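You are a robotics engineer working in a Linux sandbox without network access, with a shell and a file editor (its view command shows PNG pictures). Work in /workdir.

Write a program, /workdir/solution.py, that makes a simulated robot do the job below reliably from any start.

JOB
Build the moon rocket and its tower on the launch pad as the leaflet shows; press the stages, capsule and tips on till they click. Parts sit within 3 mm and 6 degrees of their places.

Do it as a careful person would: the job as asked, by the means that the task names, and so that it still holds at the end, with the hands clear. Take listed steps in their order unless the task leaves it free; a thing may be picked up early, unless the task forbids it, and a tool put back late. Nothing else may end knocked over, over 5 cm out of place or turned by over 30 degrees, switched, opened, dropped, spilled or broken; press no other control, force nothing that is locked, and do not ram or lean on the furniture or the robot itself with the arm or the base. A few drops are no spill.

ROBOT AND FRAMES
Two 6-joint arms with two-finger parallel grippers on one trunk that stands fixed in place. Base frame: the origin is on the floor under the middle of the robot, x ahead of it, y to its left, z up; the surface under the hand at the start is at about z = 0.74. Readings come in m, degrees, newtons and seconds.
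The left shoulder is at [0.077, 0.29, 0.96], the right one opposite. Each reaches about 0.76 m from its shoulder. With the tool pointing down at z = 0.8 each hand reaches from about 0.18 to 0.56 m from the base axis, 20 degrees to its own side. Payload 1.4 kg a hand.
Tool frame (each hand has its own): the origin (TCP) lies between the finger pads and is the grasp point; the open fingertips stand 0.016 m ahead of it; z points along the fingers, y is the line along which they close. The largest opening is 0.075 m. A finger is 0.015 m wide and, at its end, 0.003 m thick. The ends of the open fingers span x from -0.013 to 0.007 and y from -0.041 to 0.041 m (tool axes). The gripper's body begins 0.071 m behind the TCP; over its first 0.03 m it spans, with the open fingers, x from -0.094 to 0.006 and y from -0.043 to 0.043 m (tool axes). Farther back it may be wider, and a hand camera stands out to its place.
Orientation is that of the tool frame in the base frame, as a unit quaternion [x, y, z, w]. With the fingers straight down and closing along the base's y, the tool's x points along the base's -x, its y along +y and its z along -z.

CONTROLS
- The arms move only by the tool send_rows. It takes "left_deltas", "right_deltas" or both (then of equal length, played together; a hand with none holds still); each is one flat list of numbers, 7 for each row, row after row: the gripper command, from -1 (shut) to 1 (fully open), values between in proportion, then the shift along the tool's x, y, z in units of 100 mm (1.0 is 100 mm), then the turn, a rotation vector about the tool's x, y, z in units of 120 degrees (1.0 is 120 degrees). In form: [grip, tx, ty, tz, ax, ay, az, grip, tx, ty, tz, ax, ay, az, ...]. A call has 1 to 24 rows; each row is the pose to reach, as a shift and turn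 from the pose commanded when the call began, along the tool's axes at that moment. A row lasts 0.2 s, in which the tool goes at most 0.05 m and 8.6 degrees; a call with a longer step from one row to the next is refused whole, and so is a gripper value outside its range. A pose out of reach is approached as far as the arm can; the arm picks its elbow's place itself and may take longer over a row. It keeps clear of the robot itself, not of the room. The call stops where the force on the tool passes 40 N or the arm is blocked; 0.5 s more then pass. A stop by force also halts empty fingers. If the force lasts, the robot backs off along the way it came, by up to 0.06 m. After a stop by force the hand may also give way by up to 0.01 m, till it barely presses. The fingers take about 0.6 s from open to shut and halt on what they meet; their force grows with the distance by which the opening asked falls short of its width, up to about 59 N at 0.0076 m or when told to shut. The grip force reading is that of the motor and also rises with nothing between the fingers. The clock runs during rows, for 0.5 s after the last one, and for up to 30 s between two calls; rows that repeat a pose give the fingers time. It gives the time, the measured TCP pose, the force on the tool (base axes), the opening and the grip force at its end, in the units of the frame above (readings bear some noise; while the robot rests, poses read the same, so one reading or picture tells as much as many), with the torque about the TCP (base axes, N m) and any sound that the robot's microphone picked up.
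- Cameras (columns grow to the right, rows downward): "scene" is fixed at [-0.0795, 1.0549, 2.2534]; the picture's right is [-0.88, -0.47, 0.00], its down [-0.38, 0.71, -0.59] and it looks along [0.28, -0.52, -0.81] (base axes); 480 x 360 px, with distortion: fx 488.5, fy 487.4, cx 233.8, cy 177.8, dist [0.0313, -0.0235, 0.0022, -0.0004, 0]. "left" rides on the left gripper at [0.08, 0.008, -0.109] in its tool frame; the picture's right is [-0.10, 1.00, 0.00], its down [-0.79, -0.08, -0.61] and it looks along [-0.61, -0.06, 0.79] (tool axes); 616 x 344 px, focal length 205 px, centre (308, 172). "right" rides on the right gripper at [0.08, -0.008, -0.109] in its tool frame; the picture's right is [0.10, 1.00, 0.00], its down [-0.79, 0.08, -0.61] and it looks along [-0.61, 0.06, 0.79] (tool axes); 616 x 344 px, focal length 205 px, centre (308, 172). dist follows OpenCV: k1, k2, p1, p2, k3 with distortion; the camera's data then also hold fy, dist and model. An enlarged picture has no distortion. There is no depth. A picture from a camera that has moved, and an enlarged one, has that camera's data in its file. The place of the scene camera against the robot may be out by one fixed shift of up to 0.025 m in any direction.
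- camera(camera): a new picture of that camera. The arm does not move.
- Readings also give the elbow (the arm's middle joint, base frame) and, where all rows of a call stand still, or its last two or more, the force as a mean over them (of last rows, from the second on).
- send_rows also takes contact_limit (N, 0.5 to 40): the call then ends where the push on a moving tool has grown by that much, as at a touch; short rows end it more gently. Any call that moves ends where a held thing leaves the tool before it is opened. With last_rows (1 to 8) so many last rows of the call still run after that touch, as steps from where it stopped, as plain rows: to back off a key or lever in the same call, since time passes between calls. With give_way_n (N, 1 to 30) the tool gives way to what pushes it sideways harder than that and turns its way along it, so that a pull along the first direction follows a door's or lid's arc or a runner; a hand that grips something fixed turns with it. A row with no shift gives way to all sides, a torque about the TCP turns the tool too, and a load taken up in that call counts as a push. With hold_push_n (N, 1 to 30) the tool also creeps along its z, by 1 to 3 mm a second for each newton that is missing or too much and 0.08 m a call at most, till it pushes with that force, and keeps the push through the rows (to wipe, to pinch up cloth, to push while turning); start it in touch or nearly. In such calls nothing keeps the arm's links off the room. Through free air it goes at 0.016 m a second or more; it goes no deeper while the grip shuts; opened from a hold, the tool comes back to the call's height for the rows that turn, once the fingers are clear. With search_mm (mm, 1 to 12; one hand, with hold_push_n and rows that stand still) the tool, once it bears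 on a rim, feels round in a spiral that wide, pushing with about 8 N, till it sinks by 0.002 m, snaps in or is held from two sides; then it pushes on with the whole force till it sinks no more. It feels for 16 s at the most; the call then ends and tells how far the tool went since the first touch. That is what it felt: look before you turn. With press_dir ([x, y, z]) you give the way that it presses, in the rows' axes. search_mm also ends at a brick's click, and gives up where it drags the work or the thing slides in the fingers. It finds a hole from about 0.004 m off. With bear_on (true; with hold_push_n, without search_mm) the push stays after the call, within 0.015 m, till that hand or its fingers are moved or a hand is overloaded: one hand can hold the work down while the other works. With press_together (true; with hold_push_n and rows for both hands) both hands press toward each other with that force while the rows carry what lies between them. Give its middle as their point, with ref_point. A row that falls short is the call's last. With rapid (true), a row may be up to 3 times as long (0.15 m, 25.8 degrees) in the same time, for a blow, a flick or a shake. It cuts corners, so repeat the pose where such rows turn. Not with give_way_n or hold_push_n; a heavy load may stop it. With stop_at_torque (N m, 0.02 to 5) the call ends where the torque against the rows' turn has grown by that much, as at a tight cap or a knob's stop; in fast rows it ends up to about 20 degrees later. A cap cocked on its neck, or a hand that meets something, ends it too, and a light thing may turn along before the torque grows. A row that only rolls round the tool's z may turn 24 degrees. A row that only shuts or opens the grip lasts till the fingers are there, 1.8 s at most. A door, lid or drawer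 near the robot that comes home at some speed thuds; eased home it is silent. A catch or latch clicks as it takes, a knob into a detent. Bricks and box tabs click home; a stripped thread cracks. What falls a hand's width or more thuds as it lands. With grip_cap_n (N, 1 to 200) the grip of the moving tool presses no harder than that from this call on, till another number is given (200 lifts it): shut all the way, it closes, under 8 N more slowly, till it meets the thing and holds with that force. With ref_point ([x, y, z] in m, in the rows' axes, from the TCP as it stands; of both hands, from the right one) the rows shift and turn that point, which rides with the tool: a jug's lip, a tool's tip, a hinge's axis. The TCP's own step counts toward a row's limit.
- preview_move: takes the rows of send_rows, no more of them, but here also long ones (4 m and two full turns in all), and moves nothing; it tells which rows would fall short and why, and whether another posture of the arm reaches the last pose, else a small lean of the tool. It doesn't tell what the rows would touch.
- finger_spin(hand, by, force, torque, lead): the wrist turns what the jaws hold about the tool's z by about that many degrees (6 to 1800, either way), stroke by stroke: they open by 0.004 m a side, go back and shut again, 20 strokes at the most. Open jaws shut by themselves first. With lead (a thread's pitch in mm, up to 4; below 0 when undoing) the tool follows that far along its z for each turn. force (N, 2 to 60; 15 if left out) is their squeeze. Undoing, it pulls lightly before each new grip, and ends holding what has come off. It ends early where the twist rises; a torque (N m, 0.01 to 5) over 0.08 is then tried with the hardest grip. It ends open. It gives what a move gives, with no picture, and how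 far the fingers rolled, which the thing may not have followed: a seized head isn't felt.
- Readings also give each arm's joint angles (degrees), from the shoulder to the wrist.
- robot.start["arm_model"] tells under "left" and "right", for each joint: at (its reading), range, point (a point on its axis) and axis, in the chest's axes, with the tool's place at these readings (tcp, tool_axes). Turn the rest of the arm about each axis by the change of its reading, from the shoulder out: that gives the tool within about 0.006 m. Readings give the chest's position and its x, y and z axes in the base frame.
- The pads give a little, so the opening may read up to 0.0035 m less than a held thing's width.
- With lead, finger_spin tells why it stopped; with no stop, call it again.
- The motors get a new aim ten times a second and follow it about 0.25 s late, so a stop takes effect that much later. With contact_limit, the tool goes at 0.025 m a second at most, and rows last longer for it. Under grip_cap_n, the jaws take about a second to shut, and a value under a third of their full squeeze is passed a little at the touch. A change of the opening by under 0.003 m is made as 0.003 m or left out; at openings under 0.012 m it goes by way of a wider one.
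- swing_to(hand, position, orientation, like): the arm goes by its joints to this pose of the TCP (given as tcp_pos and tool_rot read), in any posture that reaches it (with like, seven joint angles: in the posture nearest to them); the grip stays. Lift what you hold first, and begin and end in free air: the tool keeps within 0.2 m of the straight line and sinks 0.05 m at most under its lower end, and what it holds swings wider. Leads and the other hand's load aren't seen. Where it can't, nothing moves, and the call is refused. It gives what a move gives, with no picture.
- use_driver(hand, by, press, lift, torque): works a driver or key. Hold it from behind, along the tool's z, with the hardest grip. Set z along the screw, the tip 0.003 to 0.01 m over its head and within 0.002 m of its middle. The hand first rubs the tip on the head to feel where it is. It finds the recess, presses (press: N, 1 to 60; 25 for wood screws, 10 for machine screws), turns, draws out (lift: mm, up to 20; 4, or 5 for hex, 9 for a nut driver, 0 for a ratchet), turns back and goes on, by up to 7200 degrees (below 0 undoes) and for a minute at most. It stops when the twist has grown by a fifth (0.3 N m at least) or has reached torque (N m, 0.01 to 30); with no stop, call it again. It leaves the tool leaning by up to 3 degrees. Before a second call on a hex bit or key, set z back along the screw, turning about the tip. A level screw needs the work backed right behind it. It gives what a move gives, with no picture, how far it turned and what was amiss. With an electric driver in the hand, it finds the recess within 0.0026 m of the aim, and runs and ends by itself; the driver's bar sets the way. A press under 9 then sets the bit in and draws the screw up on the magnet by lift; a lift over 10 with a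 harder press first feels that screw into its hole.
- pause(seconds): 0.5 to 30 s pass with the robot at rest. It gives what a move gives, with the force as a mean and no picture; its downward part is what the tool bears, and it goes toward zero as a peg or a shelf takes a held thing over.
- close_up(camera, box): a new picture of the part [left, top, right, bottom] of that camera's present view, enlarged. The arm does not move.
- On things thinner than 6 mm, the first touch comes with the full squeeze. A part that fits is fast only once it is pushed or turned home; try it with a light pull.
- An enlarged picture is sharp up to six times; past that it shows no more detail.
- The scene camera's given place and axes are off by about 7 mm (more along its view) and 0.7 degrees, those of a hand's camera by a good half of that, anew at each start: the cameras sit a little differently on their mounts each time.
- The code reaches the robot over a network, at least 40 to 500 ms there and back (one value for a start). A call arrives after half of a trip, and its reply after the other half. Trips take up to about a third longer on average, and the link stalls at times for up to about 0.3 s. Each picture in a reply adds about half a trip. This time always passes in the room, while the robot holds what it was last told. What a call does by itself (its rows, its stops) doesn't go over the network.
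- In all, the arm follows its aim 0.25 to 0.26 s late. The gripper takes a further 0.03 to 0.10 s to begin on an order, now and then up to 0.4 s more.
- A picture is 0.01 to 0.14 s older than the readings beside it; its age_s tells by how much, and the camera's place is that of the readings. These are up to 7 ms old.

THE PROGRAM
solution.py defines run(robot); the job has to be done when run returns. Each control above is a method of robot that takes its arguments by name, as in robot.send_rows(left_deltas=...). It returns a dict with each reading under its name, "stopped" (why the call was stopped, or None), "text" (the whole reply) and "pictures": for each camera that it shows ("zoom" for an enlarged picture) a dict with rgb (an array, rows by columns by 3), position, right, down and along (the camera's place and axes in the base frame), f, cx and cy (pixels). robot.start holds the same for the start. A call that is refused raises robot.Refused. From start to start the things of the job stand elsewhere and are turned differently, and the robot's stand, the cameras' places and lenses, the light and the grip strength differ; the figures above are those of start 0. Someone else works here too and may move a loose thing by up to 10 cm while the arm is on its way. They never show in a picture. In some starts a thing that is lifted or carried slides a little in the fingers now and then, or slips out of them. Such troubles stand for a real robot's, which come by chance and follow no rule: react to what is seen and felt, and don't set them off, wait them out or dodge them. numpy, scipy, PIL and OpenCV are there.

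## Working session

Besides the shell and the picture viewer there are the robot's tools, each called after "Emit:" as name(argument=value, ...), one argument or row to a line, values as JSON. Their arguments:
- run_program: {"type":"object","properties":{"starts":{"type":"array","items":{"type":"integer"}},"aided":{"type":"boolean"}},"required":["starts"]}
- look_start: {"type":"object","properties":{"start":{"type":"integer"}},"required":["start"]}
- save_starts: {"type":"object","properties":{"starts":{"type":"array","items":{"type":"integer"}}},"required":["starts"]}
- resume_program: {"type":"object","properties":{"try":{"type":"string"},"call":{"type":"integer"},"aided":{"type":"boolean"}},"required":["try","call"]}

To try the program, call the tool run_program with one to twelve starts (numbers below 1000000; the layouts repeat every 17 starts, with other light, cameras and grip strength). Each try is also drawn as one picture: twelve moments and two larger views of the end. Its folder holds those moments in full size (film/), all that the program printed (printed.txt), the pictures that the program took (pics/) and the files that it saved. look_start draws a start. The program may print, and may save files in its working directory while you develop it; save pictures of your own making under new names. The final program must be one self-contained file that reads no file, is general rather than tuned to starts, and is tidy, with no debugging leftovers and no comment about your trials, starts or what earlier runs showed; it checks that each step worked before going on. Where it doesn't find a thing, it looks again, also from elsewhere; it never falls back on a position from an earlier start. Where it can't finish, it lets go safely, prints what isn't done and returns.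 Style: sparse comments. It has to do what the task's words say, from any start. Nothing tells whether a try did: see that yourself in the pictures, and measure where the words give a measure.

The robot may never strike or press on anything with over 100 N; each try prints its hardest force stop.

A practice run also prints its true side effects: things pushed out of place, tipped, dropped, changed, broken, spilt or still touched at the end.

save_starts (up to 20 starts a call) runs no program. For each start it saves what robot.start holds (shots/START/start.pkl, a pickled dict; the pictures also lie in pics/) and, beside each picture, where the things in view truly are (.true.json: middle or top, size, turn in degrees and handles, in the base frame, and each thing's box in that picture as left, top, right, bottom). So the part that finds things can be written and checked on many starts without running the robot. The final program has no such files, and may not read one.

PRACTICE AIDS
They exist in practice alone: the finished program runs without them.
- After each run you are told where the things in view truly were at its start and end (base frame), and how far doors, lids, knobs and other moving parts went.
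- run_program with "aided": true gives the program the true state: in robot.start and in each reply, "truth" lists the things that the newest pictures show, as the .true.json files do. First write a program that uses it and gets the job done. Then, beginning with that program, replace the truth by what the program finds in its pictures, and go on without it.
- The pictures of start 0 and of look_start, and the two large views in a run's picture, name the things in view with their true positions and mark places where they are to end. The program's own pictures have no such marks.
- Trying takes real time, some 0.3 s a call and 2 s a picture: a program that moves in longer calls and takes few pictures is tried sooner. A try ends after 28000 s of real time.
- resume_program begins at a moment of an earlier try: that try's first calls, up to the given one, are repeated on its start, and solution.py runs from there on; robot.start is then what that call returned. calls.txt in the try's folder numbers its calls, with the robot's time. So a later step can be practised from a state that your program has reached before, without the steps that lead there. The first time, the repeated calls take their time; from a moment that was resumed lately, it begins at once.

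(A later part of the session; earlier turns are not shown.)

```bash
cd /workdir; cat dev/plan.py; cat dev/parts.py
```

```text
from find import *
from arm import *

TRUNK = Shape().box(-200, 140, -420, 420, 0, 950, False).done()
BACK, LIFT = 0.05, 0.018
HOP = 1.0


def hand_spheres():
    """Rows of x, y, z and radius in the tool's frame, and the side to which the opening moves the sphere."""
    rows = []
    for z in (16, 12.5, 9, 5, 1, -3, -8, -13, -19, -26, -34, -43, -53, -62):
        thick = np.interp(z, (-55, -12.5, 16), (25.5, 7.7, 2.9)) / 2
        far = np.interp(z, (-52, -45, -35, -25, -15, -5, 5, 17.5), (-95, -80, -61, -48, -37, -28, -19, -8))
        for t in np.linspace(0, 1, 4 if z > 10 else 6):
            r = max(1.45, thick * (1 - 0.5 * t))
            rows += [((6 - r) * (1 - t) + (far + r) * t, side * r, z, r, side / MM) for side in (-1, 1)]
    rows += [(x, y, -79, 15, 0) for x in np.linspace(-83, -5, 5) for y in np.linspace(-32, 32, 4)]
    rows += [(-44, 0, z, 36, 0) for z in range(-110, -200, -28)] + [(x, 0, -125, 15, 0) for x in (0, 20, 40, 60)]
    return np.array(rows + [(89, y, -121, 26, 0) for y in (-8, 8)]) * MM


HAND = hand_spheres()
LIMB_RADII = np.array([50, 42, 42, 42, 42, 47, 35, 35, 35, 35, 35]) * MM


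def hand_points(T, opening):
    columns = np.concatenate([T[..., :3, :], T[..., :3, 1:2] * np.asarray(opening)[..., None, None] / 2], -1)
    return np.swapaxes(columns @ np.c_[HAND[:, :3], np.ones(len(HAND)), HAND[:, 4]].T, -1, -2)


def limb_points(arm, q):
    """Centres of spheres along the forearm and the wrist."""
    F = arm.cal.base() @ np.stack(frames(arm.hand, q + arm.cal.p[6:12])[2:5:2])
    forearm = [(0, 0, 0)] + [(-FORE_OFF, 0, z) for z in np.linspace(0.04, FORE, 5)]
    return np.concatenate([apply(F[0], forearm), apply(F[1], np.outer(np.linspace(-0.07, 0.07, 5), EX))], -2)


class Space:
    """The room and the bodies in it, as obstacles."""

    def __init__(self, room, bodies):
        self.room = room
        self.bodies = [(shape, inv(T), P.min(0), P.max(0)) for shape, T in bodies for P in [apply(T, shape.points)]]

    def clearance(self, P, radii, most=0.02, floor=2.5):
        """The least distance of each set of spheres; that from the floor counts so many times, or not at all."""
        radii = radii + np.zeros(P.shape[1])
        lows, highs = P - radii[:, None] - most, P + radii[:, None] + most
        d = np.minimum((P[..., 2] - self.room.floor(P, 0.003) - radii) * floor, most) if floor else np.full(P.shape[:2], most)
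        lowest, highest = lows.min((0, 1), initial=9), highs.max((0, 1), initial=-9)
        for shape, back, low, high in self.bodies:
            if (lowest < high).all() and (highest > low).all():
                near = lows[..., 2] < high[2]
                for k in (0, 1):
                    near &= (lows[..., k] < high[k]) & (highs[..., k] > low[k])
                i, j = np.divmod(np.flatnonzero(near), len(radii))
                if len(i):
                    d[i, j] = np.minimum(d[i, j], shape.distance(apply(back, P[i, j])) - radii[j])
        return d.min(-1)

    def hand(self, T, opening, **options):
        opening = np.broadcast_to(opening, len(T))
        return np.concatenate([self.clearance(hand_points(T[k:k + 200], opening[k:k + 200]), HAND[:, 3], **options)
                               for k in range(0, len(T) + 1, 200)])

    def along(self, arm, qs):
        """Clearance of the whole arm and of what it holds, at each set of joint angles."""
        T, options = arm.tool(qs), dict(most=0.03, floor=1)
        d = np.minimum(self.hand(T, max(arm.opening, arm.width), **options), self.clearance(limb_points(arm, qs), LIMB_RADII, **options))
        if arm.held:
            d = np.minimum(d, self.clearance(apply(T @ arm.hold, arm.held.kind.skin), 0.0, **options))
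        return d

    def route(self, arm, goal):
        """Joint angles to pass on a free way to the goal; None if there is none."""
        ends, rng = np.array([arm.q, goal]), np.random.default_rng(1)
        T = arm.tool(ends)
        tight = self.along(arm, ends) - 0.001
        vias = [[q] for q in ends]
        for q, Te, out in zip(ends, T, vias):
            for height in (0.04, 0.09, 0.16):
                out += [arm.joints(shift(z=height) @ Te), arm.joints(shift(z=height / 2) @ Te @ shift(z=-height / 2))]
            out += [q + (rad([0, -10, 90, 70, 0, 0]) - q) * (0, k, k, k, k, 0) for k in (0.3, 0.6, 1)]
            out += [q + rng.normal(rad([0, -12, -8, 0, 0, 0]), rad([15, 10, 12, 15, 15, 25])) for _ in range(8)]
        known = {}

        def slack(a, b):
            if (id(a), id(b)) not in known:
                qs = np.linspace(a, b, int(np.abs(b - a).max() / rad(2.5)) + 2)
                apart = norm(arm.tool(qs)[:, None, :3, 3] - T[:, :3, 3], axis=2) + 0.05 * np.abs(qs[:, None] - ends).max(2)
                known[id(a), id(b)] = (self.along(arm, qs) - np.minimum((tight + 0.15 * apart).min(1), 0.025)).min()
            return known[id(a), id(b)]

        ways = [[vias[0][0], a, b, vias[1][0]] for a, b in product(*vias) if min(joint_room(a), joint_room(b)) >= 0]
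        ways.sort(key=lambda way: norm(np.diff(way, axis=0) * (1, 1, 1, 0.6, 0.5, 0.4), axis=1).sum())
        for least in (0, -0.006):
            for way in ways:
                if all(slack(way[k], way[k + 1]) >= least for k in (0, 2, 1)):
                    return way[1:]
        return None


class Holds:
    """Ways to hold a kind of part: poses of the tool in the part's frame, with the width and a cost for each."""

    def __init__(self, kind, found):
        self.kind, (self.H, self.width, self.cost) = kind, map(np.array, zip(*found))
        self.spins = turn(2, np.linspace(0, 2 * np.pi, kind.fold or 24, endpoint=False))


def gripping(kind, grips, steepest, on_pad=((-1, 6), (-1, 11)), askew=()):
    """A grip is (x, y, lowest z, highest z, direction of closing, width, heights to aim at, cost), in mm and degrees."""
    found = []
    for x, y, low, high, closing, width, heights, cost in grips:
        line = np.array([(x, y, z) for z in np.arange(low + 0.25, high, 0.5)]) * MM
        for z, tilt, (across, depth) in product(heights, np.arange(-steepest, steepest + 1, 7.5), on_pad):
            H = shift(x * MM, y * MM, z * MM) @ turn(2, rad(closing - 90)) @ turn(1, rad(180 + tilt)) @ shift(-across * MM, 0, -depth * MM)
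            u, _, w = apply(inv(H), line).T / MM
            touch = 0.5 * ((u > -8) & (u < 5.5) & (w > -10) & (w < 16)).sum()
            if touch >= min(6, (high - low) / 2):
                found.append((H, width * MM, cost + 0.5 * np.exp((6 - touch) / 3) + 0.04 * max(0, depth - 9) * abs(np.sin(rad(tilt)))))
    for angle, side, tilt, (across, depth) in product(askew, (-1, 1), (0, 15, -15, 30, -30, 37.5, -37.5, -45, -52.5), on_pad[1:]):
        for A in turn(0, rad([side * angle, side * angle + 180])):
            P = kind.shape.points[np.abs(kind.shape.points[:, 0]) < 1e-6]
            along = P @ A[:3, 1]
            middle = (P[along < along.min() + 1e-4].mean(0) + P[along > along.max() - 1e-4].mean(0)) / 2
            found.append((shift(*middle) @ A @ turn(1, rad(90 + tilt)) @ shift(-across * MM, 0, -depth * MM), np.ptp(along), 0.5 + 0.04 * depth))

    def fits(H, width, _):
        P = hand_points(H @ shift(z=-np.array([0, 0.01, 0.025])), width + 0.001)
        return (kind.shape.distance(P) - HAND[:, 3] > 0.006 * (HAND[:, 4] == 0)).all()
    return Holds(kind, [hold for hold in found if fits(*hold)])


def bearing(kind, height, width, most_tilt, most_lean=0):
    """The fingertips stand on a ledge at either side of the part."""
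    found = []
    for tilt, lean in product(*(np.arange(-most, most + 1, 7.5) for most in (most_tilt, most_lean))):
        H = turn(0, rad(lean)) @ turn(1, rad(180 + tilt))
        ends = apply(H, [(-0.0066, 0, 0.016), (0.0054, 0, 0.016)])
        found.append((shift(*height * MM * EZ - np.average(ends, 0, np.exp(-ends[:, 2] / 0.002))) @ H, width * MM, 0.6 * (tilt / most_tilt) ** 2))
    return Holds(kind, found)


HOLDS = {holds.kind: holds for holds in (
    gripping(TAIL, [(0, 0, 0, 48, c, 44, (28, 38), 0.001 * abs(c)) for c in (-50, -25, 0, 25, 50)], 90),
    gripping(FIN, [(0, y, 12, top, c, 4, (top - 18, top - 10), 0) for y, top in ((-2, 54), (6, 46), (14, 36)) for c in (0, 180)], 45),
    gripping(BOOSTER, [(0, 17, 12, 122, c, 25, (100, 112), 0) for c in (0, 180)] + [(0, 0, 12, 122, 90, 59, (35, 75, 95, 112), 0.15)]
             + [(0, 0, 12, 122, 90 + c, 25 + 34 * np.cos(rad(c)), (35, 70, 105), 0.5 + abs(c) / 40) for c in (-16, -8, 8, 16)], 90),
    gripping(FIRST, [(0, 0, 10, 84, 90, 44, (45, 62, 75), 0), (0, 0, 84, 108, 90, 24, (92, 99), 0.1)], 105),
    gripping(YOKE, [(0, 0, 0, 14, c, 44, (7, 9, 11), 0.005 * abs(c - 90)) for c in (75, 90, 105)], 45),
    gripping(TIP, [(0, 0, 0, 14, 90, 25, (7, 9, 11), 0)], 135, ((-1, 6), (-1, 11), (-1, 13)), (45, 67, 90)),
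    gripping(SECOND, [(0, 0, 26, 46, 90, 35, (36, 40), 0), (0, 0, 0, 14, 90, 44, (7, 10), 0.15)], 135, askew=(65, 90)),
    gripping(CAPSULE, [(0, 0, 0, 11, 90, 35, (5.5, 7, 9), 0)], 135, ((-1, 6), (-1, 11), (1, 14)), (90,)),
    gripping(SPIKE, [(0, 0, 0, 16, 90, 15, (8, 11), 0)], 135, ((-1, 6), (-1, 11), (-1, 13), (2.5, 13), (-5, 13)), (75, 90)),
    gripping(TOWER, [(0, 0, 0, 170, 90, 22, (115, 140, 158), 0)], 90))}
LEDGES = {holds.kind: holds for holds in (
    bearing(FIRST, 84, 27, 30), bearing(TIP, 32, 8, 7.5, 22.5), bearing(SECOND, 46, 19, 30), bearing(CAPSULE, 27, 9.5, 30))}
LEANS = {TIP: (7, 14, 21), SPIKE: (4, 8), CAPSULE: (10, 20, 30), SECOND: (7, 14)}


class Planner:
    """Chooses the arm and hold that take a part to its seat, by way of free spots on the mat where needed."""

    def __init__(self, arms, holds, spaces):
        self.arms, self.kind, self.holds, self.spaces = arms, holds.kind, holds, spaces

    def rate(self, poses, step=None, among=True):
        """The cost of each arm's being at each of the part's poses with each hold, at the step's seat or else on the table."""
        holds, around = self.holds, self.spaces[None]
        rise, tight, press, care = (step.rise, 0.0025, 0.3 * step.clicks, 1) if step else (LIFT, 0.004, 0, 0.4)
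        cost = np.full((len(poses), len(self.arms), len(holds.H)), np.inf)
        level = poses[:, 2, :3] @ holds.H[:, :3, 1].T
        i, j = np.nonzero((poses[:, 2, :3] @ holds.H[:, :3, 2].T < -0.25) & (np.abs(level) < 0.55) & among)
        T = poses[i] @ holds.H[j]
        lowest = T[:, 2, :3] @ HAND[:, :3].T + T[:, 2, 3:] + np.outer(T[:, 2, 1] * holds.width[j] / 2, HAND[:, 4]) - HAND[:, 3]
        keep = lowest.min(1) > around.room.floor(poses[i, :3, 3], -0.03) - 0.002
        i, j, T = i[keep], j[keep], T[keep]
        q = np.array([arm.joints(T) for arm in self.arms])
        keep = (joint_room(q) > rad(5)).any(0)
        i, j, T, q, free = i[keep], j[keep], T[keep], q[:, keep], np.full(keep.sum(), 1.0)
        for up, back, widen in ((0, 0, 0.004), (0, 0, 0), (0, 0.015, 0.004), (0, 0.04, 0.004), (LIFT, 0, 0)):
            free = np.minimum(free, around.hand(shift(z=up) @ T @ shift(z=-back), holds.width[j] + widen))
            keep = free > -0.0012
            i, j, T, q, free = i[keep], j[keep], T[keep], q[:, keep], free[keep]
        for a, arm in enumerate(self.arms):
            room = leeway(arm.hand, np.array([q[a], arm.joints(T @ shift(z=-BACK)), arm.joints(shift(z=rise) @ T)])).min(0)
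            k = np.nonzero(room > rad(4))[0]
            limbs = limb_points(arm, q[a, k])
            wide = np.minimum(self.spaces[arm].clearance(limbs, LIMB_RADII, floor=1), self.spaces[arm, 'robot'].hand(T[k], holds.width[j[k]], floor=0))
            lever = norm(limbs[:, 5, :2] - poses[i[k], :2, 3], axis=1)
            awkward = 2 * np.exp((rad(36) - q[a, k, 2]) / rad(7)) + 2 * np.maximum(0, T[k, 2, :3] @ arm.eye[:3, 2] + 0.4)
            cost[i[k], a, j[k]] = (1.5 * np.exp(-free[k] / tight) + 3 * (free[k] < 0.0003) + 0.8 * np.exp((rad(4) - room[k]) / rad(7)) + 2 * level[i[k], j[k]] ** 2 + care * awkward
                                   + 0.3 * (1 + T[k, 2, 2]) + press * (lever / 0.1) ** 2 + np.where(wide > 0.004, np.exp(-np.abs(wide) / 0.005), np.inf))
        return cost.reshape(len(poses), -1)

    def spots(self, count):
        space = self.spaces[None]
        P = lattice(space.room.low + 0.03, space.room.high - 0.025, 0.01, MAT_Z + 0.012).reshape(-1, 3)
        free = space.clearance(P[:, None], 0.0, 0.08, 0)
        between = np.mean([arm.cal.base()[:3, 3] + BASE[arm.hand] for arm in self.arms], 0) + 0.32 * EX
        worth = np.where(free > norm(self.kind.shape.high[:2]) * 0.75 + 0.014, free - 0.2 * norm((P - between)[:, :2], axis=1), -np.inf)
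        out = []
        while len(out) < count and worth.max() > -np.inf:
            out.append((*P[np.argmax(worth), :2], MAT_Z))
            worth[norm(P - P[np.argmax(worth)], axis=1) < 0.045] = -np.inf
        return out

    def stopovers(self, spot, rest):
        """For each way to rest at the spot: the costs of picking up and of setting down, and the poses to set down."""
        kind, spins, upright = self.kind, self.holds.spins, rest[2, 2] > 0.99
        yaws = np.arange(0, 2 * np.pi / (kind.fold or 24) - 0.01 if upright else 6.28, rad(22.5 if upright else 30))
        states = shift(*spot) @ turn(2, yaws) @ rest
        free = self.spaces[None].clearance(apply(states, kind.skin) + EZ * 0.001, 0.0, floor=0)
        out = []
        for state, room in zip(states[free > 0.008], free[free > 0.008]):
            poses = state @ spins
            pick = self.rate(poses) + np.exp(-room / 0.006)
            place = pick
            for lean in LEANS.get(kind, ()) if upright else ():
                for side in (-1, 1):
                    tipped = turn(1, rad(side * lean))
                    leaning = shift(z=-apply(tipped, kind.shape.points)[:, 2].min()) @ state @ spins @ tipped
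                    flat = (side * self.holds.H[:, 0, 2] > 0.7) & (place.min(0).reshape(len(self.arms), -1).min(0) > 1)
                    place = np.vstack([place, self.rate(leaning, among=flat) + 0.8 * (lean / LEANS[kind][-1]) ** 2])
                    poses = np.concatenate([poses, leaning])
            out.append((pick.min(0), place.min(0), poses[place.argmin(0)], state))
        return out

    def fees(self, shunned):
        """What it costs to take each hold with each arm; more where a move like it has failed."""
        fee = HOP + np.tile(self.holds.cost, (len(self.arms), 1))
        for move in shunned:
            apart = norm(logr(move.H[:3, :3].T @ self.holds.H[:, :3, :3]), axis=1)
            fee[self.arms.index(move.arm)] += 1.2 * np.exp(-apart / rad(25))
        return fee.ravel()

    def visit(self, T, step, shunned=()):
        """The best way to get at a part that stays on its seat."""
        poses = T @ self.holds.spins
        cost = self.rate(poses, step) + self.fees(shunned)
        k, a, j = np.unravel_index(np.argmin(cost), (len(poses), len(self.arms), len(self.holds.H)))
        return Move(self.arms[a], self.holds.H[j], self.holds.width[j], poses[k], None, None, cost.min()) if cost.min() < np.inf else None

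    def plan(self, T, seat, step, shunned=()):
        """The first move: arm, hold, the part's pose as it is taken and as it is left, and how it will rest."""
        kind, spins = self.kind, self.holds.spins
        if not kind.fold and T[2, 2] < 0.99:
            T = frame_z(T[:3, 2], -EZ, T[:3, 3])
        fee, start, end = self.fees(shunned), self.rate(T @ spins), self.rate(seat @ spins, step)
        stops = [(np.full(len(fee), np.inf), end.min(0), (seat @ spins)[end.argmin(0)], None)]
        batches = [(spot, kind.rests[0]) for spot in self.spots(10)] + [(spot, rest) for rest in kind.rests[1:2] for spot in self.spots(4)]
        for k in range(len(batches) + 1):
            pick, place, onward = np.array([s[0] for s in stops]), np.array([s[1] for s in stops]), np.r_[0, [np.inf] * (len(stops) - 1)]
            for _ in range(3):
                onward[1:] = (pick + fee + (place + onward[:, None]).min(0)).min(1)[1:]
            total = start.min(0) + fee + (place + onward[:, None]).min(0)
            if k == len(batches) or total.min() < 2.1 + (0.9 + 0.1 * k) * (k > 2):
                break
            stops += self.stopovers(*batches[k])
        best = np.argmin(total)
        if np.isinf(total[best]):
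            return None
        stop = stops[np.argmin(place[:, best] + onward)]
        a, j = divmod(best, len(self.holds.H))
        return Move(self.arms[a], self.holds.H[j], self.holds.width[j], (T @ spins)[np.argmin(start[:, best])], stop[2][best], stop[3], total[best])

    def way_out(self, arm):
        """A move that leaves the part on the mat as it now sits in the fingers."""
        self.arms, self.holds = [arm], Holds(self.kind, [(inv(arm.hold), arm.width + 0.001, 0)])
        stops = [(place[0] + 0.7 * k + 3 * norm((state - arm.tool())[:2, 3]), end[0], state) for k, rest in enumerate(self.kind.rests[:2])
                 for spot in self.spots(5) for _, place, end, state in self.stopovers(spot, rest)]
        cost, end, state = min(stops, key=lambda s: s[0], default=(np.inf, None, None))
        return Move(arm, self.holds.H[0], arm.width, None, end, state, cost) if cost < np.inf else None


class Move:
    def __init__(self, arm, H, width, start, end, rest, cost):
        self.arm, self.H, self.width, self.start, self.end, self.rest, self.cost = arm, H, width, start, end, rest, cost
from shapes import *
from functools import lru_cache, reduce
from itertools import product

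UPWARD, DOWNWARD, OUTWARD = (0, 1), (0, -1), (1, 0)
PINS = [(x, y) for x in (-36, 36) for y in (-17, 17)]
SOCKET = (78, 50)


def square(x, y, half):
    return [(x - half, y - half), (x + half, y - half), (x + half, y + half), (x - half, y + half)]


def peg(radius, foot, top, chamfer):
    return [(radius, foot), (radius, top - chamfer), (radius - chamfer, top)]


def pad_shape():
    s = Shape().box(-99.4, 99.4, -74.7, 74.7, -15.4, 0).box(-11, 11, -5.1, 5.1, 0, 10.5).circle(28.1, 0, UPWARD)
    for at in PINS:
        s.lathe([(4, 0), (4, 11.4)], at)
    for y in (-66, 66):
        s.line((-99, y, 0), (99, y, 0), EZ)
    return s.prism(square(*SOCKET, 15.85), 2, 0, 13.6).loop(square(*SOCKET, 11.4), 13.6)


def tail_shape():
    def whole(P):
        return (np.abs(P[:, 0]) > 2.3) | (P[:, 2] < 18)
    s = Shape().lathe([(22, 0), (22, 48)], keep=whole).circle(22, 8, OUTWARD).circle(19.9, 48, UPWARD, keep=whole)
    for y in (-1, 1):
        for x in (-2.25, 2.25):
            s.line((x, y * 21.9, 18), (x, y * 21.9, 48), y * EY).line((x, y * 21.9, 48), (x, y * 19, 48), EZ, step=0.6)
        s.line((-2.25, y * 21.9, 18), (2.25, y * 21.9, 18), y * EY, step=1)
    return s


def fin_shape():
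    s = Shape().prism([(-13.1, 0), (26, 0), (26, 22.7), (-1.6, 55), (-13.1, 55)], 0, -2, 2)
    s.lathe([(4, 18), (4, 35)], (0, -22), keep=lambda P: P[:, 1] < -18.6).box(-2, 2, -19, -13, 18, 35, False)
    for x in (-1, 1):
        for z, n in ((18, -EZ), (35, EZ)):
            s.line((2 * x, -18.5, z), (2 * x, -13.1, z), x * EX, n, step=1)
    return s


def booster_shape():
    s = Shape()
    for y in (-17, 17):
        s.lathe([(11, 0), (7.5, 12), (12.5, 12), (12.5, 122), *peg(6, 122, 137, 1.5)], (0, y))
    return s.box(-2.5, 2.5, -5, 5, 30, 40, False).box(-2.5, 2.5, -5, 5, 92, 102, False)


def first_shape():
    s = Shape().lathe([(17.2, 0), (18.8, 1.6), (18.8, 10), (22, 10), (22, 84), *peg(12, 84, 110, 2)])
    return s.circle(22, 30.5, OUTWARD).circle(22, 37, OUTWARD)


def yoke_shape():
    s = Shape().lathe([(22, 0), (22, 14)]).hole(13.8, 14)
    for at in PINS:
        s.lathe([(12.5, 0), (12.5, 4)], at).hole(7.7, 4, at)
        s.solid([(*p, z) for k in (0.5, 0.72) for p in square(*k * np.array(at), 2.5) for z in (0, 4)])
    return s


def tip_shape():
    return Shape().lathe([(12.5, 0), (12.5, 13), (10.7, 21.2), (7, 29), (1.2, 35)]).circle(7.2, 0, DOWNWARD)


def second_shape():
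    s = Shape().lathe([(22, 0), (22, 14), (17.5, 26), (17.5, 46), *peg(8, 46, 55, 1)])
    return s.circle(17.5, 34, OUTWARD).circle(17.5, 38, OUTWARD).circle(13.2, 0, DOWNWARD)


def capsule_shape():
    return Shape().lathe([(17.5, 0), (17.5, 11), (7.5, 27), *peg(3.5, 27, 34, 1)])


def spike_shape():
    return Shape().lathe([(7.5, 0), (7.5, 16), (4, 21), (1, 31)], smooth=30).circle(4.5, 0, DOWNWARD)


def tower_shape():
    return Shape().box(-11, 11, -11, 11, 0, 170)


FIN_STAND = Shape().box(-8.7, -2.9, -7.8, 26, 0, 10.2).box(2.9, 8.7, -7.8, 26, 0, 10.2).done()
MAT_PEGS = reduce(lambda s, at: s.lathe([(4, 0), (4, 9)], at), product((177, 212), (580, 670)), Shape()).done()
TOWER_STAND = Shape().box(-16, 16, -16, 16, 0, 13.5).done()

FINGER_OUTER = [(5.4, 2.9, 16), (6, 7.7, -12.5), (5.9, 25.5, -55)]
FINGER_INNER = [(5.4, 1.2, 16), (-7.6, 1.2, 20.3), (-24.1, 1.2, 0), (-36.7, 1.5, -20), (-59.2, 4.2, -35)]


@lru_cache(8)
def gripper_shape(width):
    """The fingers as their own camera sees them, and the body behind them."""
    s = Shape().box(-95, 9, -width / MM / 2 - 30, width / MM / 2 + 30, -110, -60, False)
    for side in (-1, 1):
        outer, inner = ((np.array(line) + (0, width / MM / 2, 0)) * (1, side, 1) for line in (FINGER_OUTER, FINGER_INNER))
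        for line in (outer, inner):
            for a, b in zip(line, line[1:]):
                s.line(a, b, EX, step=1.5 if a[2] > -5 else 3)
        face = np.c_[np.full(3, 6), np.full(3, side * width / MM / 2), outer[:, 2]]
        s.solid([*outer[:2], *face[:2], *inner[:3], (-30, side * width / MM / 2, -12)])
        s.solid([*outer[1:], *face[1:], *inner[2:], (-90, side * width / MM / 2, -62), outer[2] - (0, 0, 12)])
    return s.done()
```

```bash
cd /workdir; cat dev/arm.py; cat dev/find.py
```

```text
from room import *

STIFFNESS = np.array([80.0, 80, 80, 10.5, 10.5, 10.5])
DRAG = rad([[-0.27, -1.0, -0.56, -0.42, -0.38, -0.35], [0.29, 0.72, 0.42, 0.42, 0.4, 0.35]])
OPEN, SQUEEZE = 0.075, 24
LOG = []
WIDTH, HEIGHT, FOCAL = 616, 344, 205


class Setback(Exception):
    """A move went wrong; it is planned anew."""


class Impasse(Exception):
    """The job cannot be finished."""


class Arm:
    """One arm, driven in joint space; q is where the joints are, aim where they are told to be."""

    def __init__(self, robot, hand):
        self.robot, self.hand = robot, hand
        self.cal, self.eye = Calibration(hand), MOUNT[hand]
        self.q = read_joints(robot.start, hand)
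        self.aim, self.play = self.q.copy(), np.zeros(6)
        self.opening, self.width = OPEN, robot.start[hand + '_width']
        self.force, self.clicked, self.stopped = np.zeros(3), False, None
        self.held, self.hold, self.cast, self.bias = None, None, np.zeros(2), np.zeros(6)
        self.at_rest, self.doubt = True, 0.0

    def tool(self, q=None):
        """The true pose of the TCP, now or at the given joint readings."""
        return (self.cal.camera(self.q, self.play) if q is None else self.cal.camera(q)) @ inv(self.eye)

    def joints(self, T):
        """Joint readings that bring the TCP to the true pose T."""
        q = ik(self.hand, inv(self.cal.base()) @ T @ (self.eye @ inv(self.cal.mount())))
        return q - self.cal.bend(q - self.cal.bend(q))

    def take(self, reply, path=()):
        for q in (*path, read_joints(reply, self.hand)):
            self.play = np.clip(self.play + (q - self.q) / PLAY, -1, 1)
            self.q = q
        self.width = reply[self.hand + '_width']
        self.force = np.array(reply.get(self.hand + '_mean force', reply[self.hand + '_contact_force']))
        self.clicked |= any(sound in str(reply.get('heard')) for sound in ('snap', 'click'))
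        if reply['stopped']:
            self.aim, self.doubt = self.q.copy(), 4.0
        if 'crash' in str(reply.get('heard')):
            raise Impasse('something has broken')
        if self.held and (self.width < 0.0015 or 'left the tool' in str(reply['stopped'])):
            thing, self.held = self.held, None
            thing.T, thing.lost = self.tool() @ self.hold, True
            raise Setback('the %s has slipped out of the fingers' % thing.kind.name)

    def send(self, aims, opening=None, **options):
        """One row for each set of joint angles. False if the robot stopped on the way."""
        self.opening = self.opening if opening is None else float(np.clip(opening, 0, OPEN))
        aims = np.clip(aims, Q_MIN, Q_MAX)
        for chunk in np.array_split(aims, (len(aims) + 23) // 24):
            D = inv(fk(self.hand, self.aim)) @ fk(self.hand, chunk)
            rows = np.c_[np.full(len(D), 2 * self.opening / OPEN - 1), D[:, :3, 3] / 0.1, deg(logr(D[:, :3, :3])) / 120]
            reply = self.robot.send_rows(**{self.hand + '_deltas': rows.ravel().tolist()}, **options)
            far = np.abs(chunk[-1] - self.aim).max() > rad(4) and norm(reply[self.hand + '_contact_force']) < 5
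            self.aim, self.at_rest, self.stopped = chunk[-1], False, reply['stopped']
            self.take(reply, chunk[:-1] + read_joints(reply, self.hand) - chunk[-1] if far and not reply['stopped'] else ())
            if self.stopped:
                self.rest()
                return False
        return True

    def follow(self, path, speed=0.04, opening=None, free=True, **options):
        """Along a polyline of joint angles, at so many m a row, easing in and out and allowing for friction."""
        nodes = np.vstack([self.q, path])
        dense = np.vstack([nodes[:1]] + [np.linspace(a, b, 13)[1:] for a, b in zip(nodes, nodes[1:])])
        T = fk(self.hand, dense)
        step = inv(T[:-1]) @ T[1:]
        length = np.maximum(norm(step[:, :3, 3], axis=1), norm(logr(step[:, :3, :3]), axis=1) * 0.04 / rad(7))
        along = np.r_[0, np.cumsum(length + 1e-9)]
        count = int(np.ceil(along[-1] / speed + 2))
        k = np.arange(count)
        pace = np.minimum(1, np.minimum((k + 0.7) / 2, (count - k - 0.5) / 2.5))
        at = np.cumsum(pace) / pace.sum() * along[-1]
        qs = np.stack([np.interp(at, along, column) for column in dense.T], 1)
        self.bias = self.bias * np.exp(-np.abs(qs[-1] - self.q).max() / rad(25))
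        lead, aims = self.aim - self.q, []
        for a, b in zip(np.vstack([self.q, qs]), qs):
            wanted = np.where(b > a, DRAG[1], DRAG[0]) + self.bias
            lead = lead + (wanted - lead) * np.minimum(1, np.abs(b - a) / rad(0.05))
            aims.append(b + lead)
        done = self.send(self.spaced(aims), opening, **options)
        if done and free:
            # A stop leaves the robot's aim unknown; it is learnt from how the next moves end.
            self.doubt /= 1 + self.doubt
            self.aim = self.aim - self.doubt * (qs[-1] - self.q)
            self.bias = np.clip(self.bias + 0.4 * (1 - self.doubt) * (qs[-1] - self.q), -rad(1), rad(1))
        if LOG is not None: LOG.append((self.hand, nodes[0], qs[-1], self.aim, self.q, free, len(aims)))
        return done

    def spaced(self, aims):
        """The same aims, with rows put in where a step would be too long."""
        out = [self.aim]
        for aim in aims:
            step = gap(fk(self.hand, out[-1]), fk(self.hand, aim))
            n = int(max(norm(step[:3]) / 0.047, norm(step[3:]) / rad(8.1)) + 1)
            out += list(np.linspace(out[-1], aim, n + 1)[1:])
        return np.array(out[1:])

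    def line(self, T, speed=0.02, opening=None, free=True):
        A = self.tool()
        step = gap(A, T)
        count = int(norm(step[:3]) / 0.015) + 1
        path = self.joints(np.array([moved(A, step * k / count) for k in range(1, count + 1)]))
        path = path[~np.isnan(path).any(1)]
        return len(path) > 0 and self.follow(path + self.slack(path[-1]), speed, opening, free)

    def reach(self, T, speed):
        """A straight move that has to arrive."""
        for _ in range(2):
            if not self.line(T, speed):
                break
            if norm(gap(self.tool(), T)[:3]) < 0.007:
                return
        raise Setback('the %s hand did not get there' % self.hand)

    def settle(self, T, within=0.0012, tries=3):
        for _ in range(tries):
            if norm(gap(self.tool(), T) * np.repeat([1, 0.04], 3)) > within:
                self.line(T, 0.006)

    def push(self, T, forces, point=None, opening=None):
        """Aims so far beyond the pose that the point, or else what is held, presses with each of the forces in turn."""
        q = self.joints(T)
        if np.isnan(q).any():
            raise Setback('the %s hand cannot press there' % self.hand)
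        J = jacobian(self.hand, q, (T @ self.hold)[:3, 3] if point is None else point)
        down = np.linalg.solve(J, -np.eye(6)[2])
        lead = DRAG.mean(0) + np.clip(down / 0.5, -1, 1) * np.diff(DRAG, axis=0) / 2
        return self.send(self.spaced(q + np.array(forces) @ J[:3] / STIFFNESS + lead + self.bias), opening)

    def slack(self, q):
        """What a joint has to go beyond q for its link to get there."""
        return -self.cal.p[24:30] * np.sign(q - self.q - self.cal.p[24:30] * self.play)

    def grip(self, opening, rows=2):
        return self.send([self.aim] * rows, opening, grip_cap_n=SQUEEZE)

    def rest(self):
        for _ in range(0 if self.at_rest else 5):
            before = self.q
            self.take(self.robot.pause(seconds=0.5))
            if np.abs(self.q - before).max() < rad(0.15):
                break
        self.at_rest = True

    def picture(self, centre=(WIDTH / 2, HEIGHT / 2), zoom=1.0):
        self.rest()
        if zoom < 1.05:
            picture = self.robot.camera(camera=self.hand)['pictures'][self.hand]
        else:
            half = np.array([WIDTH, HEIGHT]) / zoom / 2
            centre = np.clip(centre, half, (WIDTH, HEIGHT) - half)
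            picture = self.robot.close_up(camera=self.hand, box=[*(centre - half).tolist(), *(centre + half).tolist()])['pictures']['zoom']
        view = View(picture, self.cal.camera(self.q, self.play), self.cast)
        view.near = [(gripper_shape(self.width), view.T @ inv(self.eye), -0.0015)]
        return view

    def pixels(self, P, C=None):
        P = apply(inv(self.cal.camera(self.q, self.play) if C is None else C), P)
        return P[..., :2] / np.maximum(P[..., 2:], 0.01) * FOCAL + (WIDTH / 2, HEIGHT / 2)

    def look(self, P, margin=8, most=6.0):
        """The most enlarged picture that holds the points."""
        uv = np.clip(self.pixels(P), 0, (WIDTH, HEIGHT))
        low, high = uv.min(0) - margin, uv.max(0) + margin
        return self.picture((low + high) / 2, min(most, *((WIDTH, HEIGHT) / (high - low))))

    def tiles(self):
        return [self.picture((u, v), 2.2) for v in (78, 200) for u in (173, 443)]

    def recalibrate(self, views):
        """Sharpens the calibration by the mat's grid, where these fresh pictures show it."""
        found = grid_pose(views, views[0].T)
        if found and norm(gap(views[0].T, found[0])[3:]) < rad(1.5):
            self.cal.seen.append((self.q, self.play, *found))
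            self.cal.fit()
        return [v.posed(self.cal.camera(self.q, self.play)) for v in views]

    def calibrate(self, stops):
        """First calibration from the pictures of several stops. Returns those pictures, placed by the grid."""
        grids = [None] * len(stops)
        for k in [*range(len(stops))] * 2:
            q, play, views = stops[k]
            found = None if grids[k] else grid_pose(views, self.cal.camera(q, play))
            if found and (found[1] > 0.02 or self.cal.seen):
                grids[k] = found
                self.cal.seen.append((q, play, *found))
                self.cal.fit(True)
        out = []
        for (q, play, views), found in zip(stops, grids):
            C = self.cal.camera(q, play)
            error = gap(C, found[0] if found else C)
            out += [v.posed(moved(C, np.r_[wrap(error[:2], 0.01), error[2:]])) for v in views]
        fingers, bare = gripper_shape(self.width), [v.posed(np.eye(4)) for v in out[:12]]
        for v in bare:
            v.near = []
        steps = sorted(apply(inv(self.eye), lattice((-0.01, -0.008), (0.011, 0.009), 0.004).reshape(-1, 3)) - inv(self.eye)[:3, 3], key=norm)
        self.eye = inv(fit_round(fingers, inv(self.eye), 0.68, steps, bare, (0.004,) * 3 + (0.012,) * 3, 0.005).T)
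        self.cast = colour_cast(out)
        for v in out:
            v.cast, v.near = self.cast, [(fingers, v.T @ inv(self.eye), -0.0015)]
        return out

    def shift_frame(self, step):
        self.cal.seen = [(q, play, shift(*step) @ C, *rest) for q, play, C, *rest in self.cal.seen]
        self.cal.p[:2] += step
        self.cal.mean[:2] += step
from room import *

LEVELS = np.array([3, 12, 24, 42, 75, 115]) * MM
CELL = 0.003
AGREES = {GREY: np.float32([0, -0.8, 1, 0.7, 0.2, 0.2]), DARK: np.float32([0, -0.7, 0.8, 1, 0.2, 0.2]),
          RED: np.float32([0, -1, 0.2, 0.2, 1, 0.3]), GOLD: np.float32([0, -1, 0.1, 0.1, 0.1, 1])}


class Kind:
    """A sort of part. fold: how many turns about its axis look alike (0: all); tilts: how it can rest."""

    def __init__(self, name, shape, colour, fold, tilts):
        self.name, self.shape, self.colour, self.fold = name, shape.done(), colour, fold
        shape.colour, self.need = colour, 0.28 + 0.3 * np.exp(-shape.radius / 0.03)
        self.rests = []
        for tilt in tilts:
            T = turn(1, rad(tilt)) @ shift(*-shape.middle)
            self.rests.append(shift(z=-apply(T, shape.points)[:, 2].min()) @ T)
        P = lattice((-shape.radius - 0.01,) * 2, (shape.radius + 0.01,) * 2, 0.002)
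        P = np.concatenate([P.reshape(-1, 3) + EZ * z for z in LEVELS])
        rng = np.random.default_rng(0)
        self.patterns = []
        for rest in self.rests:
            d = shape.distance(apply(inv(rest), P))
            column = d.reshape(len(LEVELS), -1)
            above = np.minimum.accumulate(column[::-1])[::-1].ravel()
            self.patterns.append([rng.permutation(P[m])[:70] for m in (d < -0.0005, (above > 0.003) & (d < 0.007))])
        P = rng.uniform(shape.low, shape.high, (4000, 3))
        self.core = P[shape.distance(P) < -0.001][:200]
        P, skin = np.vstack([shape.points, shape.edges[:, :3], self.core]), []
        apart = norm(P - shape.middle, axis=1)
        for _ in range(70):
            skin.append(P[np.argmax(apart)])
            apart = np.minimum(apart, norm(P - skin[-1], axis=1))
        self.skin = np.array(skin)

    def resting(self, T, room):
        """The pose, laid flat on the floor unless the part is near the mat's edge."""
        middle = apply(T, self.shape.middle)
        inset = room.inset(apply(T, self.shape.points))
        rest = min(self.rests, key=lambda rest: abs(np.arccos(rest[2, 2]) - np.arccos(T[2, 2].clip(-1, 1))))
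        raised = apply(T, self.shape.points)[:, 2].min() > MAT_Z + 0.008
        if raised or inset.min() < 0 < inset.max() or abs(np.arccos(rest[2, 2]) - np.arccos(T[2, 2].clip(-1, 1))) > rad(7):
            return shift(z=max(0, np.max(room.floor(apply(T, self.skin), -0.003) - apply(T, self.skin)[:, 2]))) @ T
        along = T[:2, 0 if rest[2, 2] > 0.99 else 2]
        flat = shift(*middle[:2], room.floor(middle)) @ turn(2, np.arctan2(along[1], along[0])) @ rest
        return flat if rest[2, 2] > 0.99 or not self.fold or abs(T[2, 1]) < 0.12 else T

    def yaws(self, rest):
        upright = rest[2, 2] > 0.99
        span = 2 * np.pi / (self.fold if upright and self.fold else 1)
        step = min(0.35, 0.007 / self.shape.radius)
        return np.zeros(1) if upright and not self.fold else np.linspace(0, span, int(span / step) + 1, endpoint=False)


PAD = Kind('launch pad', pad_shape(), GREY, 1, [0])
TOWER = Kind('launch tower', tower_shape(), RED, 4, [0, 90])
BOOSTER = Kind('booster pair', booster_shape(), GREY, 2, [0, 90])
FIRST = Kind('first stage', first_shape(), GREY, 0, [0, 90])
YOKE = Kind('yoke', yoke_shape(), GREY, 2, [0])
SECOND = Kind('second stage', second_shape(), GREY, 0, [0, 98, 112])
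TAIL = Kind('tail unit', tail_shape(), DARK, 2, [0, 90])
FIN = Kind('fin', fin_shape(), RED, 1, [0])
CAPSULE = Kind('capsule', capsule_shape(), GOLD, 0, [0, 122])
TIP = Kind('booster tip', tip_shape(), RED, 0, [0, 101])
SPIKE = Kind('spike', spike_shape(), DARK, 0, [0, 90])
STANDS = {FIN: FIN_STAND, TOWER: TOWER_STAND}
KIT = [PAD, TOWER, BOOSTER, BOOSTER, FIRST, YOKE, SECOND, TAIL, FIN, FIN, CAPSULE, TIP, TIP, TIP, TIP, SPIKE]


def views_of(P, views, count=4):
    """The pictures that show most of the points largest, from so many camera places."""
    ranked = []
    for v in views:
        seen = v.sample(np.ones((v.h, v.w), bool), P)
        for shape, T, _ in v.near if seen.any() else ():
            seen &= ~shape.hides(apply(inv(T), P), apply(inv(T), v.T[:3, 3]))
        ranked.append((seen.mean() * v.f / norm(P.mean(0) - v.T[:3, 3]), seen, v))
    ranked.sort(key=lambda r: -r[0])
    shown, out = {}, []
    for size, seen, v in ranked:
        place = tuple(np.round(v.T[:3, 3], 3))
        if size > 0.2 * ranked[0][0] and (seen & ~shown.get(place, np.False_)).mean() > 0.2 and (place in shown or len(shown) < count):
            shown[place] = seen | shown.get(place, False)
            out.append(v)
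    return out


class EdgeMap:
    """Edge strength by direction round a point, at about a millimetre a pixel."""

    def __init__(self, view, point, radius):
        self.view, self.centre, self.half = view, view.project(point), int(radius / MM * 1.2) + 4
        self.zoom = view.f * MM / max(0.03, (point - view.T[:3, 3]) @ view.T[:3, 2])
        M = np.c_[np.eye(2) * self.zoom, self.centre - self.half * self.zoom]
        image = cv2.warpAffine(view.blurred(max(1, 1.2 * self.zoom)), M, (2 * self.half + 1,) * 2,
                               flags=cv2.INTER_LINEAR | cv2.WARP_INVERSE_MAP, borderMode=cv2.BORDER_REPLICATE)
        grad = np.stack(np.gradient(np.log(image + 18), axis=(0, 1))[::-1], -1)
        grad = grad * 2 - 1.2 * grad.mean(2, keepdims=True)
        z = ((grad[..., 0] + 1j * grad[..., 1]) ** 2).mean(2)
        power = np.abs(z) / (np.abs(z) + 0.05 ** 2)
        self.maps = []
        for k in range(8):
            m = cv2.dilate(np.float32(power * np.maximum(0, np.cos(np.angle(z) - k * np.pi / 4)) ** 2), np.ones((2, 2)))
            self.maps.append(cv2.GaussianBlur(m, (0, 0), 0.8) - 0.6 * cv2.blur(m, (15, 15)))
        self.maps = np.array(self.maps)

    def match(self, shape, T, steps, others):
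        """Summed edge strength under the outline for each shift of the pose, and the number of points."""
        P, D = visible_outline(shape, T, self.view, others, 50)
        W, middle = apply(T, P), apply(T, shape.middle)
        uv = self.view.project(W)
        along = self.view.project(W + 1e-4 * D @ T[:3, :3].T) - uv
        k = np.rint(np.arctan2(along[:, 0], -along[:, 1]) / (np.pi / 8)).astype(int) % 8
        at = (uv - self.centre + (self.view.project(middle + steps) - self.view.project(middle))[:, None]) / self.zoom
        u, v = np.moveaxis(np.rint(at + self.half).astype(int).clip(0, 2 * self.half), -1, 0)
        return self.maps[k, v, u].sum(1), len(P)


def slide(shape, poses, views, steps, others=()):
    """Each pose at the shift that lays it best on the edges, best first."""
    middles = np.array([apply(T, shape.middle) for T in poses])
    radius = shape.radius + norm(steps, axis=1).max() + norm(middles - middles.mean(0), axis=1).max()
    maps, out = [EdgeMap(v, middles.mean(0), radius) for v in views], []
    for T in poses:
        sums, counts = zip(*[m.match(shape, T, steps, others) for m in maps])
        score = sum(sums) / (sum(counts) + 20)
        out.append((score.max(), shift(*steps[np.argmax(score)]) @ T))
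    return [T for _, T in sorted(out, key=lambda o: -o[0])]


def overlap(kind, T, others):
    return max([(shape.distance(apply(inv(To) @ T, kind.core)) < -0.001).mean() for shape, To in others] + [0])


class Search:
    """Finds parts in a patch of the table: colours voted into cells propose poses, and edges settle them."""

    def __init__(self, room, views, low, high, known=(), level=None):
        self.room, self.views, self.known, self.level = room, views, list(known), level
        self.ground = lattice(np.maximum(low, room.table[0]), np.minimum(high, room.high + (0.13, 0.2)), CELL)
        self.ground[..., 2] = level or room.floor(self.ground)

    def screens(self):
        return [(shape, T, -0.0012) for shape, T in self.known]

    def label(self, view):
        """Up on the pad or the rocket, their own grey counts as the ground."""
        if not self.level:
            return self.room.labels(view, self.known)
        labels = self.room.labels(view, [(shape, T) for shape, T in self.known if shape.colour != GREY])
        light, grey = view.blurred(2).max(2), labels == GREY
        usual = view.sample(light * grey, self.ground)
        labels[grey & (np.abs(light / np.median(np.r_[usual[usual > 0], 150]) - 1) < 0.15)] = GROUND
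        return labels

    def vote(self):
        self.labels = {id(v): self.label(v) for v in self.views}
        self.votes = np.zeros((6, len(LEVELS)) + self.ground.shape[:2], np.float32)
        cells = np.ones(self.ground.shape[:2], bool)
        for level, z in enumerate(LEVELS):
            seen = np.array([v.sample(self.labels[id(v)], self.ground[cells] + EZ * z) for v in self.views])
            self.votes[:, level, cells] = [(seen == label).sum(0) for label in range(6)]
            if level == 0:
                cells = cv2.dilate(np.uint8(self.votes[2:, 0].sum(0) > self.votes[GROUND, 0]), np.ones((9, 9))) > 0
                self.votes[GROUND, 1:, ~cells] = 1

    def proposals(self, kind, count):
        seen, ground = self.votes[1:].sum(0), self.votes[GROUND] + 0.3 * self.votes[DARK]
        inside = (np.tensordot(AGREES[kind.colour], self.votes, 1) + 0.1) / (seen + 0.6)
        outside = (np.minimum(seen, 1.5 * ground) + 0.3) / (seen + 0.6)
        likely = cv2.dilate(np.uint8(inside[:2].max(0) > 0.35), np.ones((11, 11) if kind.shape.holes else (3, 3))) > 0
        for shape, T in self.known:
            near = likely & (norm(self.ground - apply(T, shape.middle), axis=-1) < shape.radius + 0.02)
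            likely[near] = shape.distance(apply(inv(T), self.ground[near] + EZ * 0.01)) > 0.004
        rim = int(kind.shape.radius / CELL) + 6
        maps = [np.pad(m, ((0, 0), (rim, rim), (rim, rim)), constant_values=c) for m, c in ((inside, 0), (outside, 0.6))]
        i, j = np.nonzero(likely)
        flat, found = np.ravel_multi_index((0 * i, i + rim, j + rim), maps[0].shape), []
        for rest, pattern in zip(kind.rests, kind.patterns):
            for yaw in kind.yaws(rest):
                cells, score = np.arange(len(flat)), 0
                for values, P, weight in zip(maps, pattern, (1, 0.8)):
                    u, v = np.rint(apply(turn(2, yaw), P)[:, :2] / CELL).astype(int).T
                    steps = (np.searchsorted(LEVELS, P[:, 2]) * values.shape[1] + u) * values.shape[2] + v
                    mean = values.ravel()[flat[cells, None] + steps].mean(1)
                    cells, score = cells[mean > 0.1], (score + weight * mean)[mean > 0.1]
                found += [(score[k], self.ground[i[cells[k]], j[cells[k]]], yaw, rest) for k in np.argsort(-score)[:150]]
        found.sort(key=lambda f: -f[0])
        places, alive, spots = np.array([f[1] for f in found]), np.ones(len(found), bool), []
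        while alive.any() and len(spots) < count:
            apart = norm(places - places[np.argmax(alive)], axis=1)
            poses = {}
            for _, at, yaw, rest in (found[k] for k in np.nonzero(apart < 0.008 + 0.3 * kind.shape.radius)[0]):
                poses.setdefault((id(rest), yaw), (at, yaw, rest))
            alive &= apart > 0.01 + 0.3 * kind.shape.radius
            spots.append([shift(*at) @ turn(2, yaw) @ rest for k, (at, yaw, rest) in enumerate(poses.values()) if k < 20 or yaw == 0])
        return spots

    def judge(self, kind, T, views):
        fit = fit_pose(kind.shape, T, views, (0.004, 0.004, 0.003, 0.12, 0.12, 0.2), 0.005, self.screens(), 200)
        seen = np.concatenate([v.sample(self.labels[id(v)], apply(fit.T, kind.core)) for v in views])
        colour = AGREES[kind.colour][seen].clip(0).sum() / max((seen != NONE).sum(), 30)
        middle, lowest = apply(fit.T, kind.shape.middle), apply(fit.T, kind.shape.points)[:, 2].min()
        sound = (self.level or TABLE_Z) - 0.005 < lowest < (self.level or self.room.floor(middle, 0.03)) + 0.006
        sound &= overlap(kind, fit.T, self.known) < 0.1
        fit.margin = fit.score * min(1, colour / 0.55) * min(1, fit.count / 60) * sound - kind.need
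        return fit

    def astride(self, kind, T):
        """The pose on the other level and tipped over the mat's edge, where that is near."""
        middle = apply(T, kind.shape.middle)
        if abs(self.room.inset(middle)) > 0.8 * kind.shape.radius or kind is PAD or self.level:
            return []
        out = unit([self.room.inset(middle - 1e-4 * e) - self.room.inset(middle) for e in np.eye(3)])
        foot = np.r_[middle[:2], self.room.floor(middle)]
        tipped = [pose(rotv(np.cross(EZ, out) * k * 0.004 / kind.shape.radius), (*foot[:2], TABLE_Z + 0.005)) for k in (1.5, 3)]
        return [P @ shift(*-foot) @ T for P in (*tipped, shift(*foot[:2], MAT_Z + TABLE_Z - foot[2]))]

    def settle(self, kind, poses):
        views = views_of(apply(poses[0], kind.core[:60]), self.views)
        if not views:
            return None
        steps = lattice((-0.009,) * 2, (0.01,) * 2, 0.0015).reshape(-1, 3)
        poses = slide(kind.shape, poses, views, steps, self.screens())
        poses = poses[:3] + list({round(T[2, 2], 2): T for T in poses[:2:-1]}.values())
        poses = slide(kind.shape, poses + [P for T in poses for P in self.astride(kind, T)], views, steps, self.screens())
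        best = max((self.judge(kind, T, views) for T in poses[:3]), key=lambda f: f.margin)
        return max(best, self.judge(kind, best.T, views), key=lambda f: f.margin)

    def find(self, kinds):
        """Poses for as many of the kinds as can be found; the surest are taken first."""
        missing, found = list(kinds), []
        for sure, enough, count in ((0.2, 0.2, 2), (0.2, 0.15, 5), (0.15, 0, 10)):
            if missing:
                self.vote()
            for kind in dict.fromkeys(missing):
                fits = []
                for poses in self.proposals(kind, count + 2 * (missing.count(kind) - 1)):
                    if kind in missing and overlap(kind, poses[0], self.known) < 0.3:
                        fits += filter(None, [self.settle(kind, poses)])
                        self.accept(kind, fits, sure, missing, found)
                self.accept(kind, fits, enough, missing, found)
        return found

    def accept(self, kind, fits, margin, missing, found):
        for fit in sorted(fits, key=lambda f: -f.margin):
            if kind in missing and fit.margin > margin and overlap(kind, fit.T, self.known) < 0.1:
                missing.remove(kind)
                found.append((kind, fit))
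                self.known.append((kind.shape, fit.T))
```

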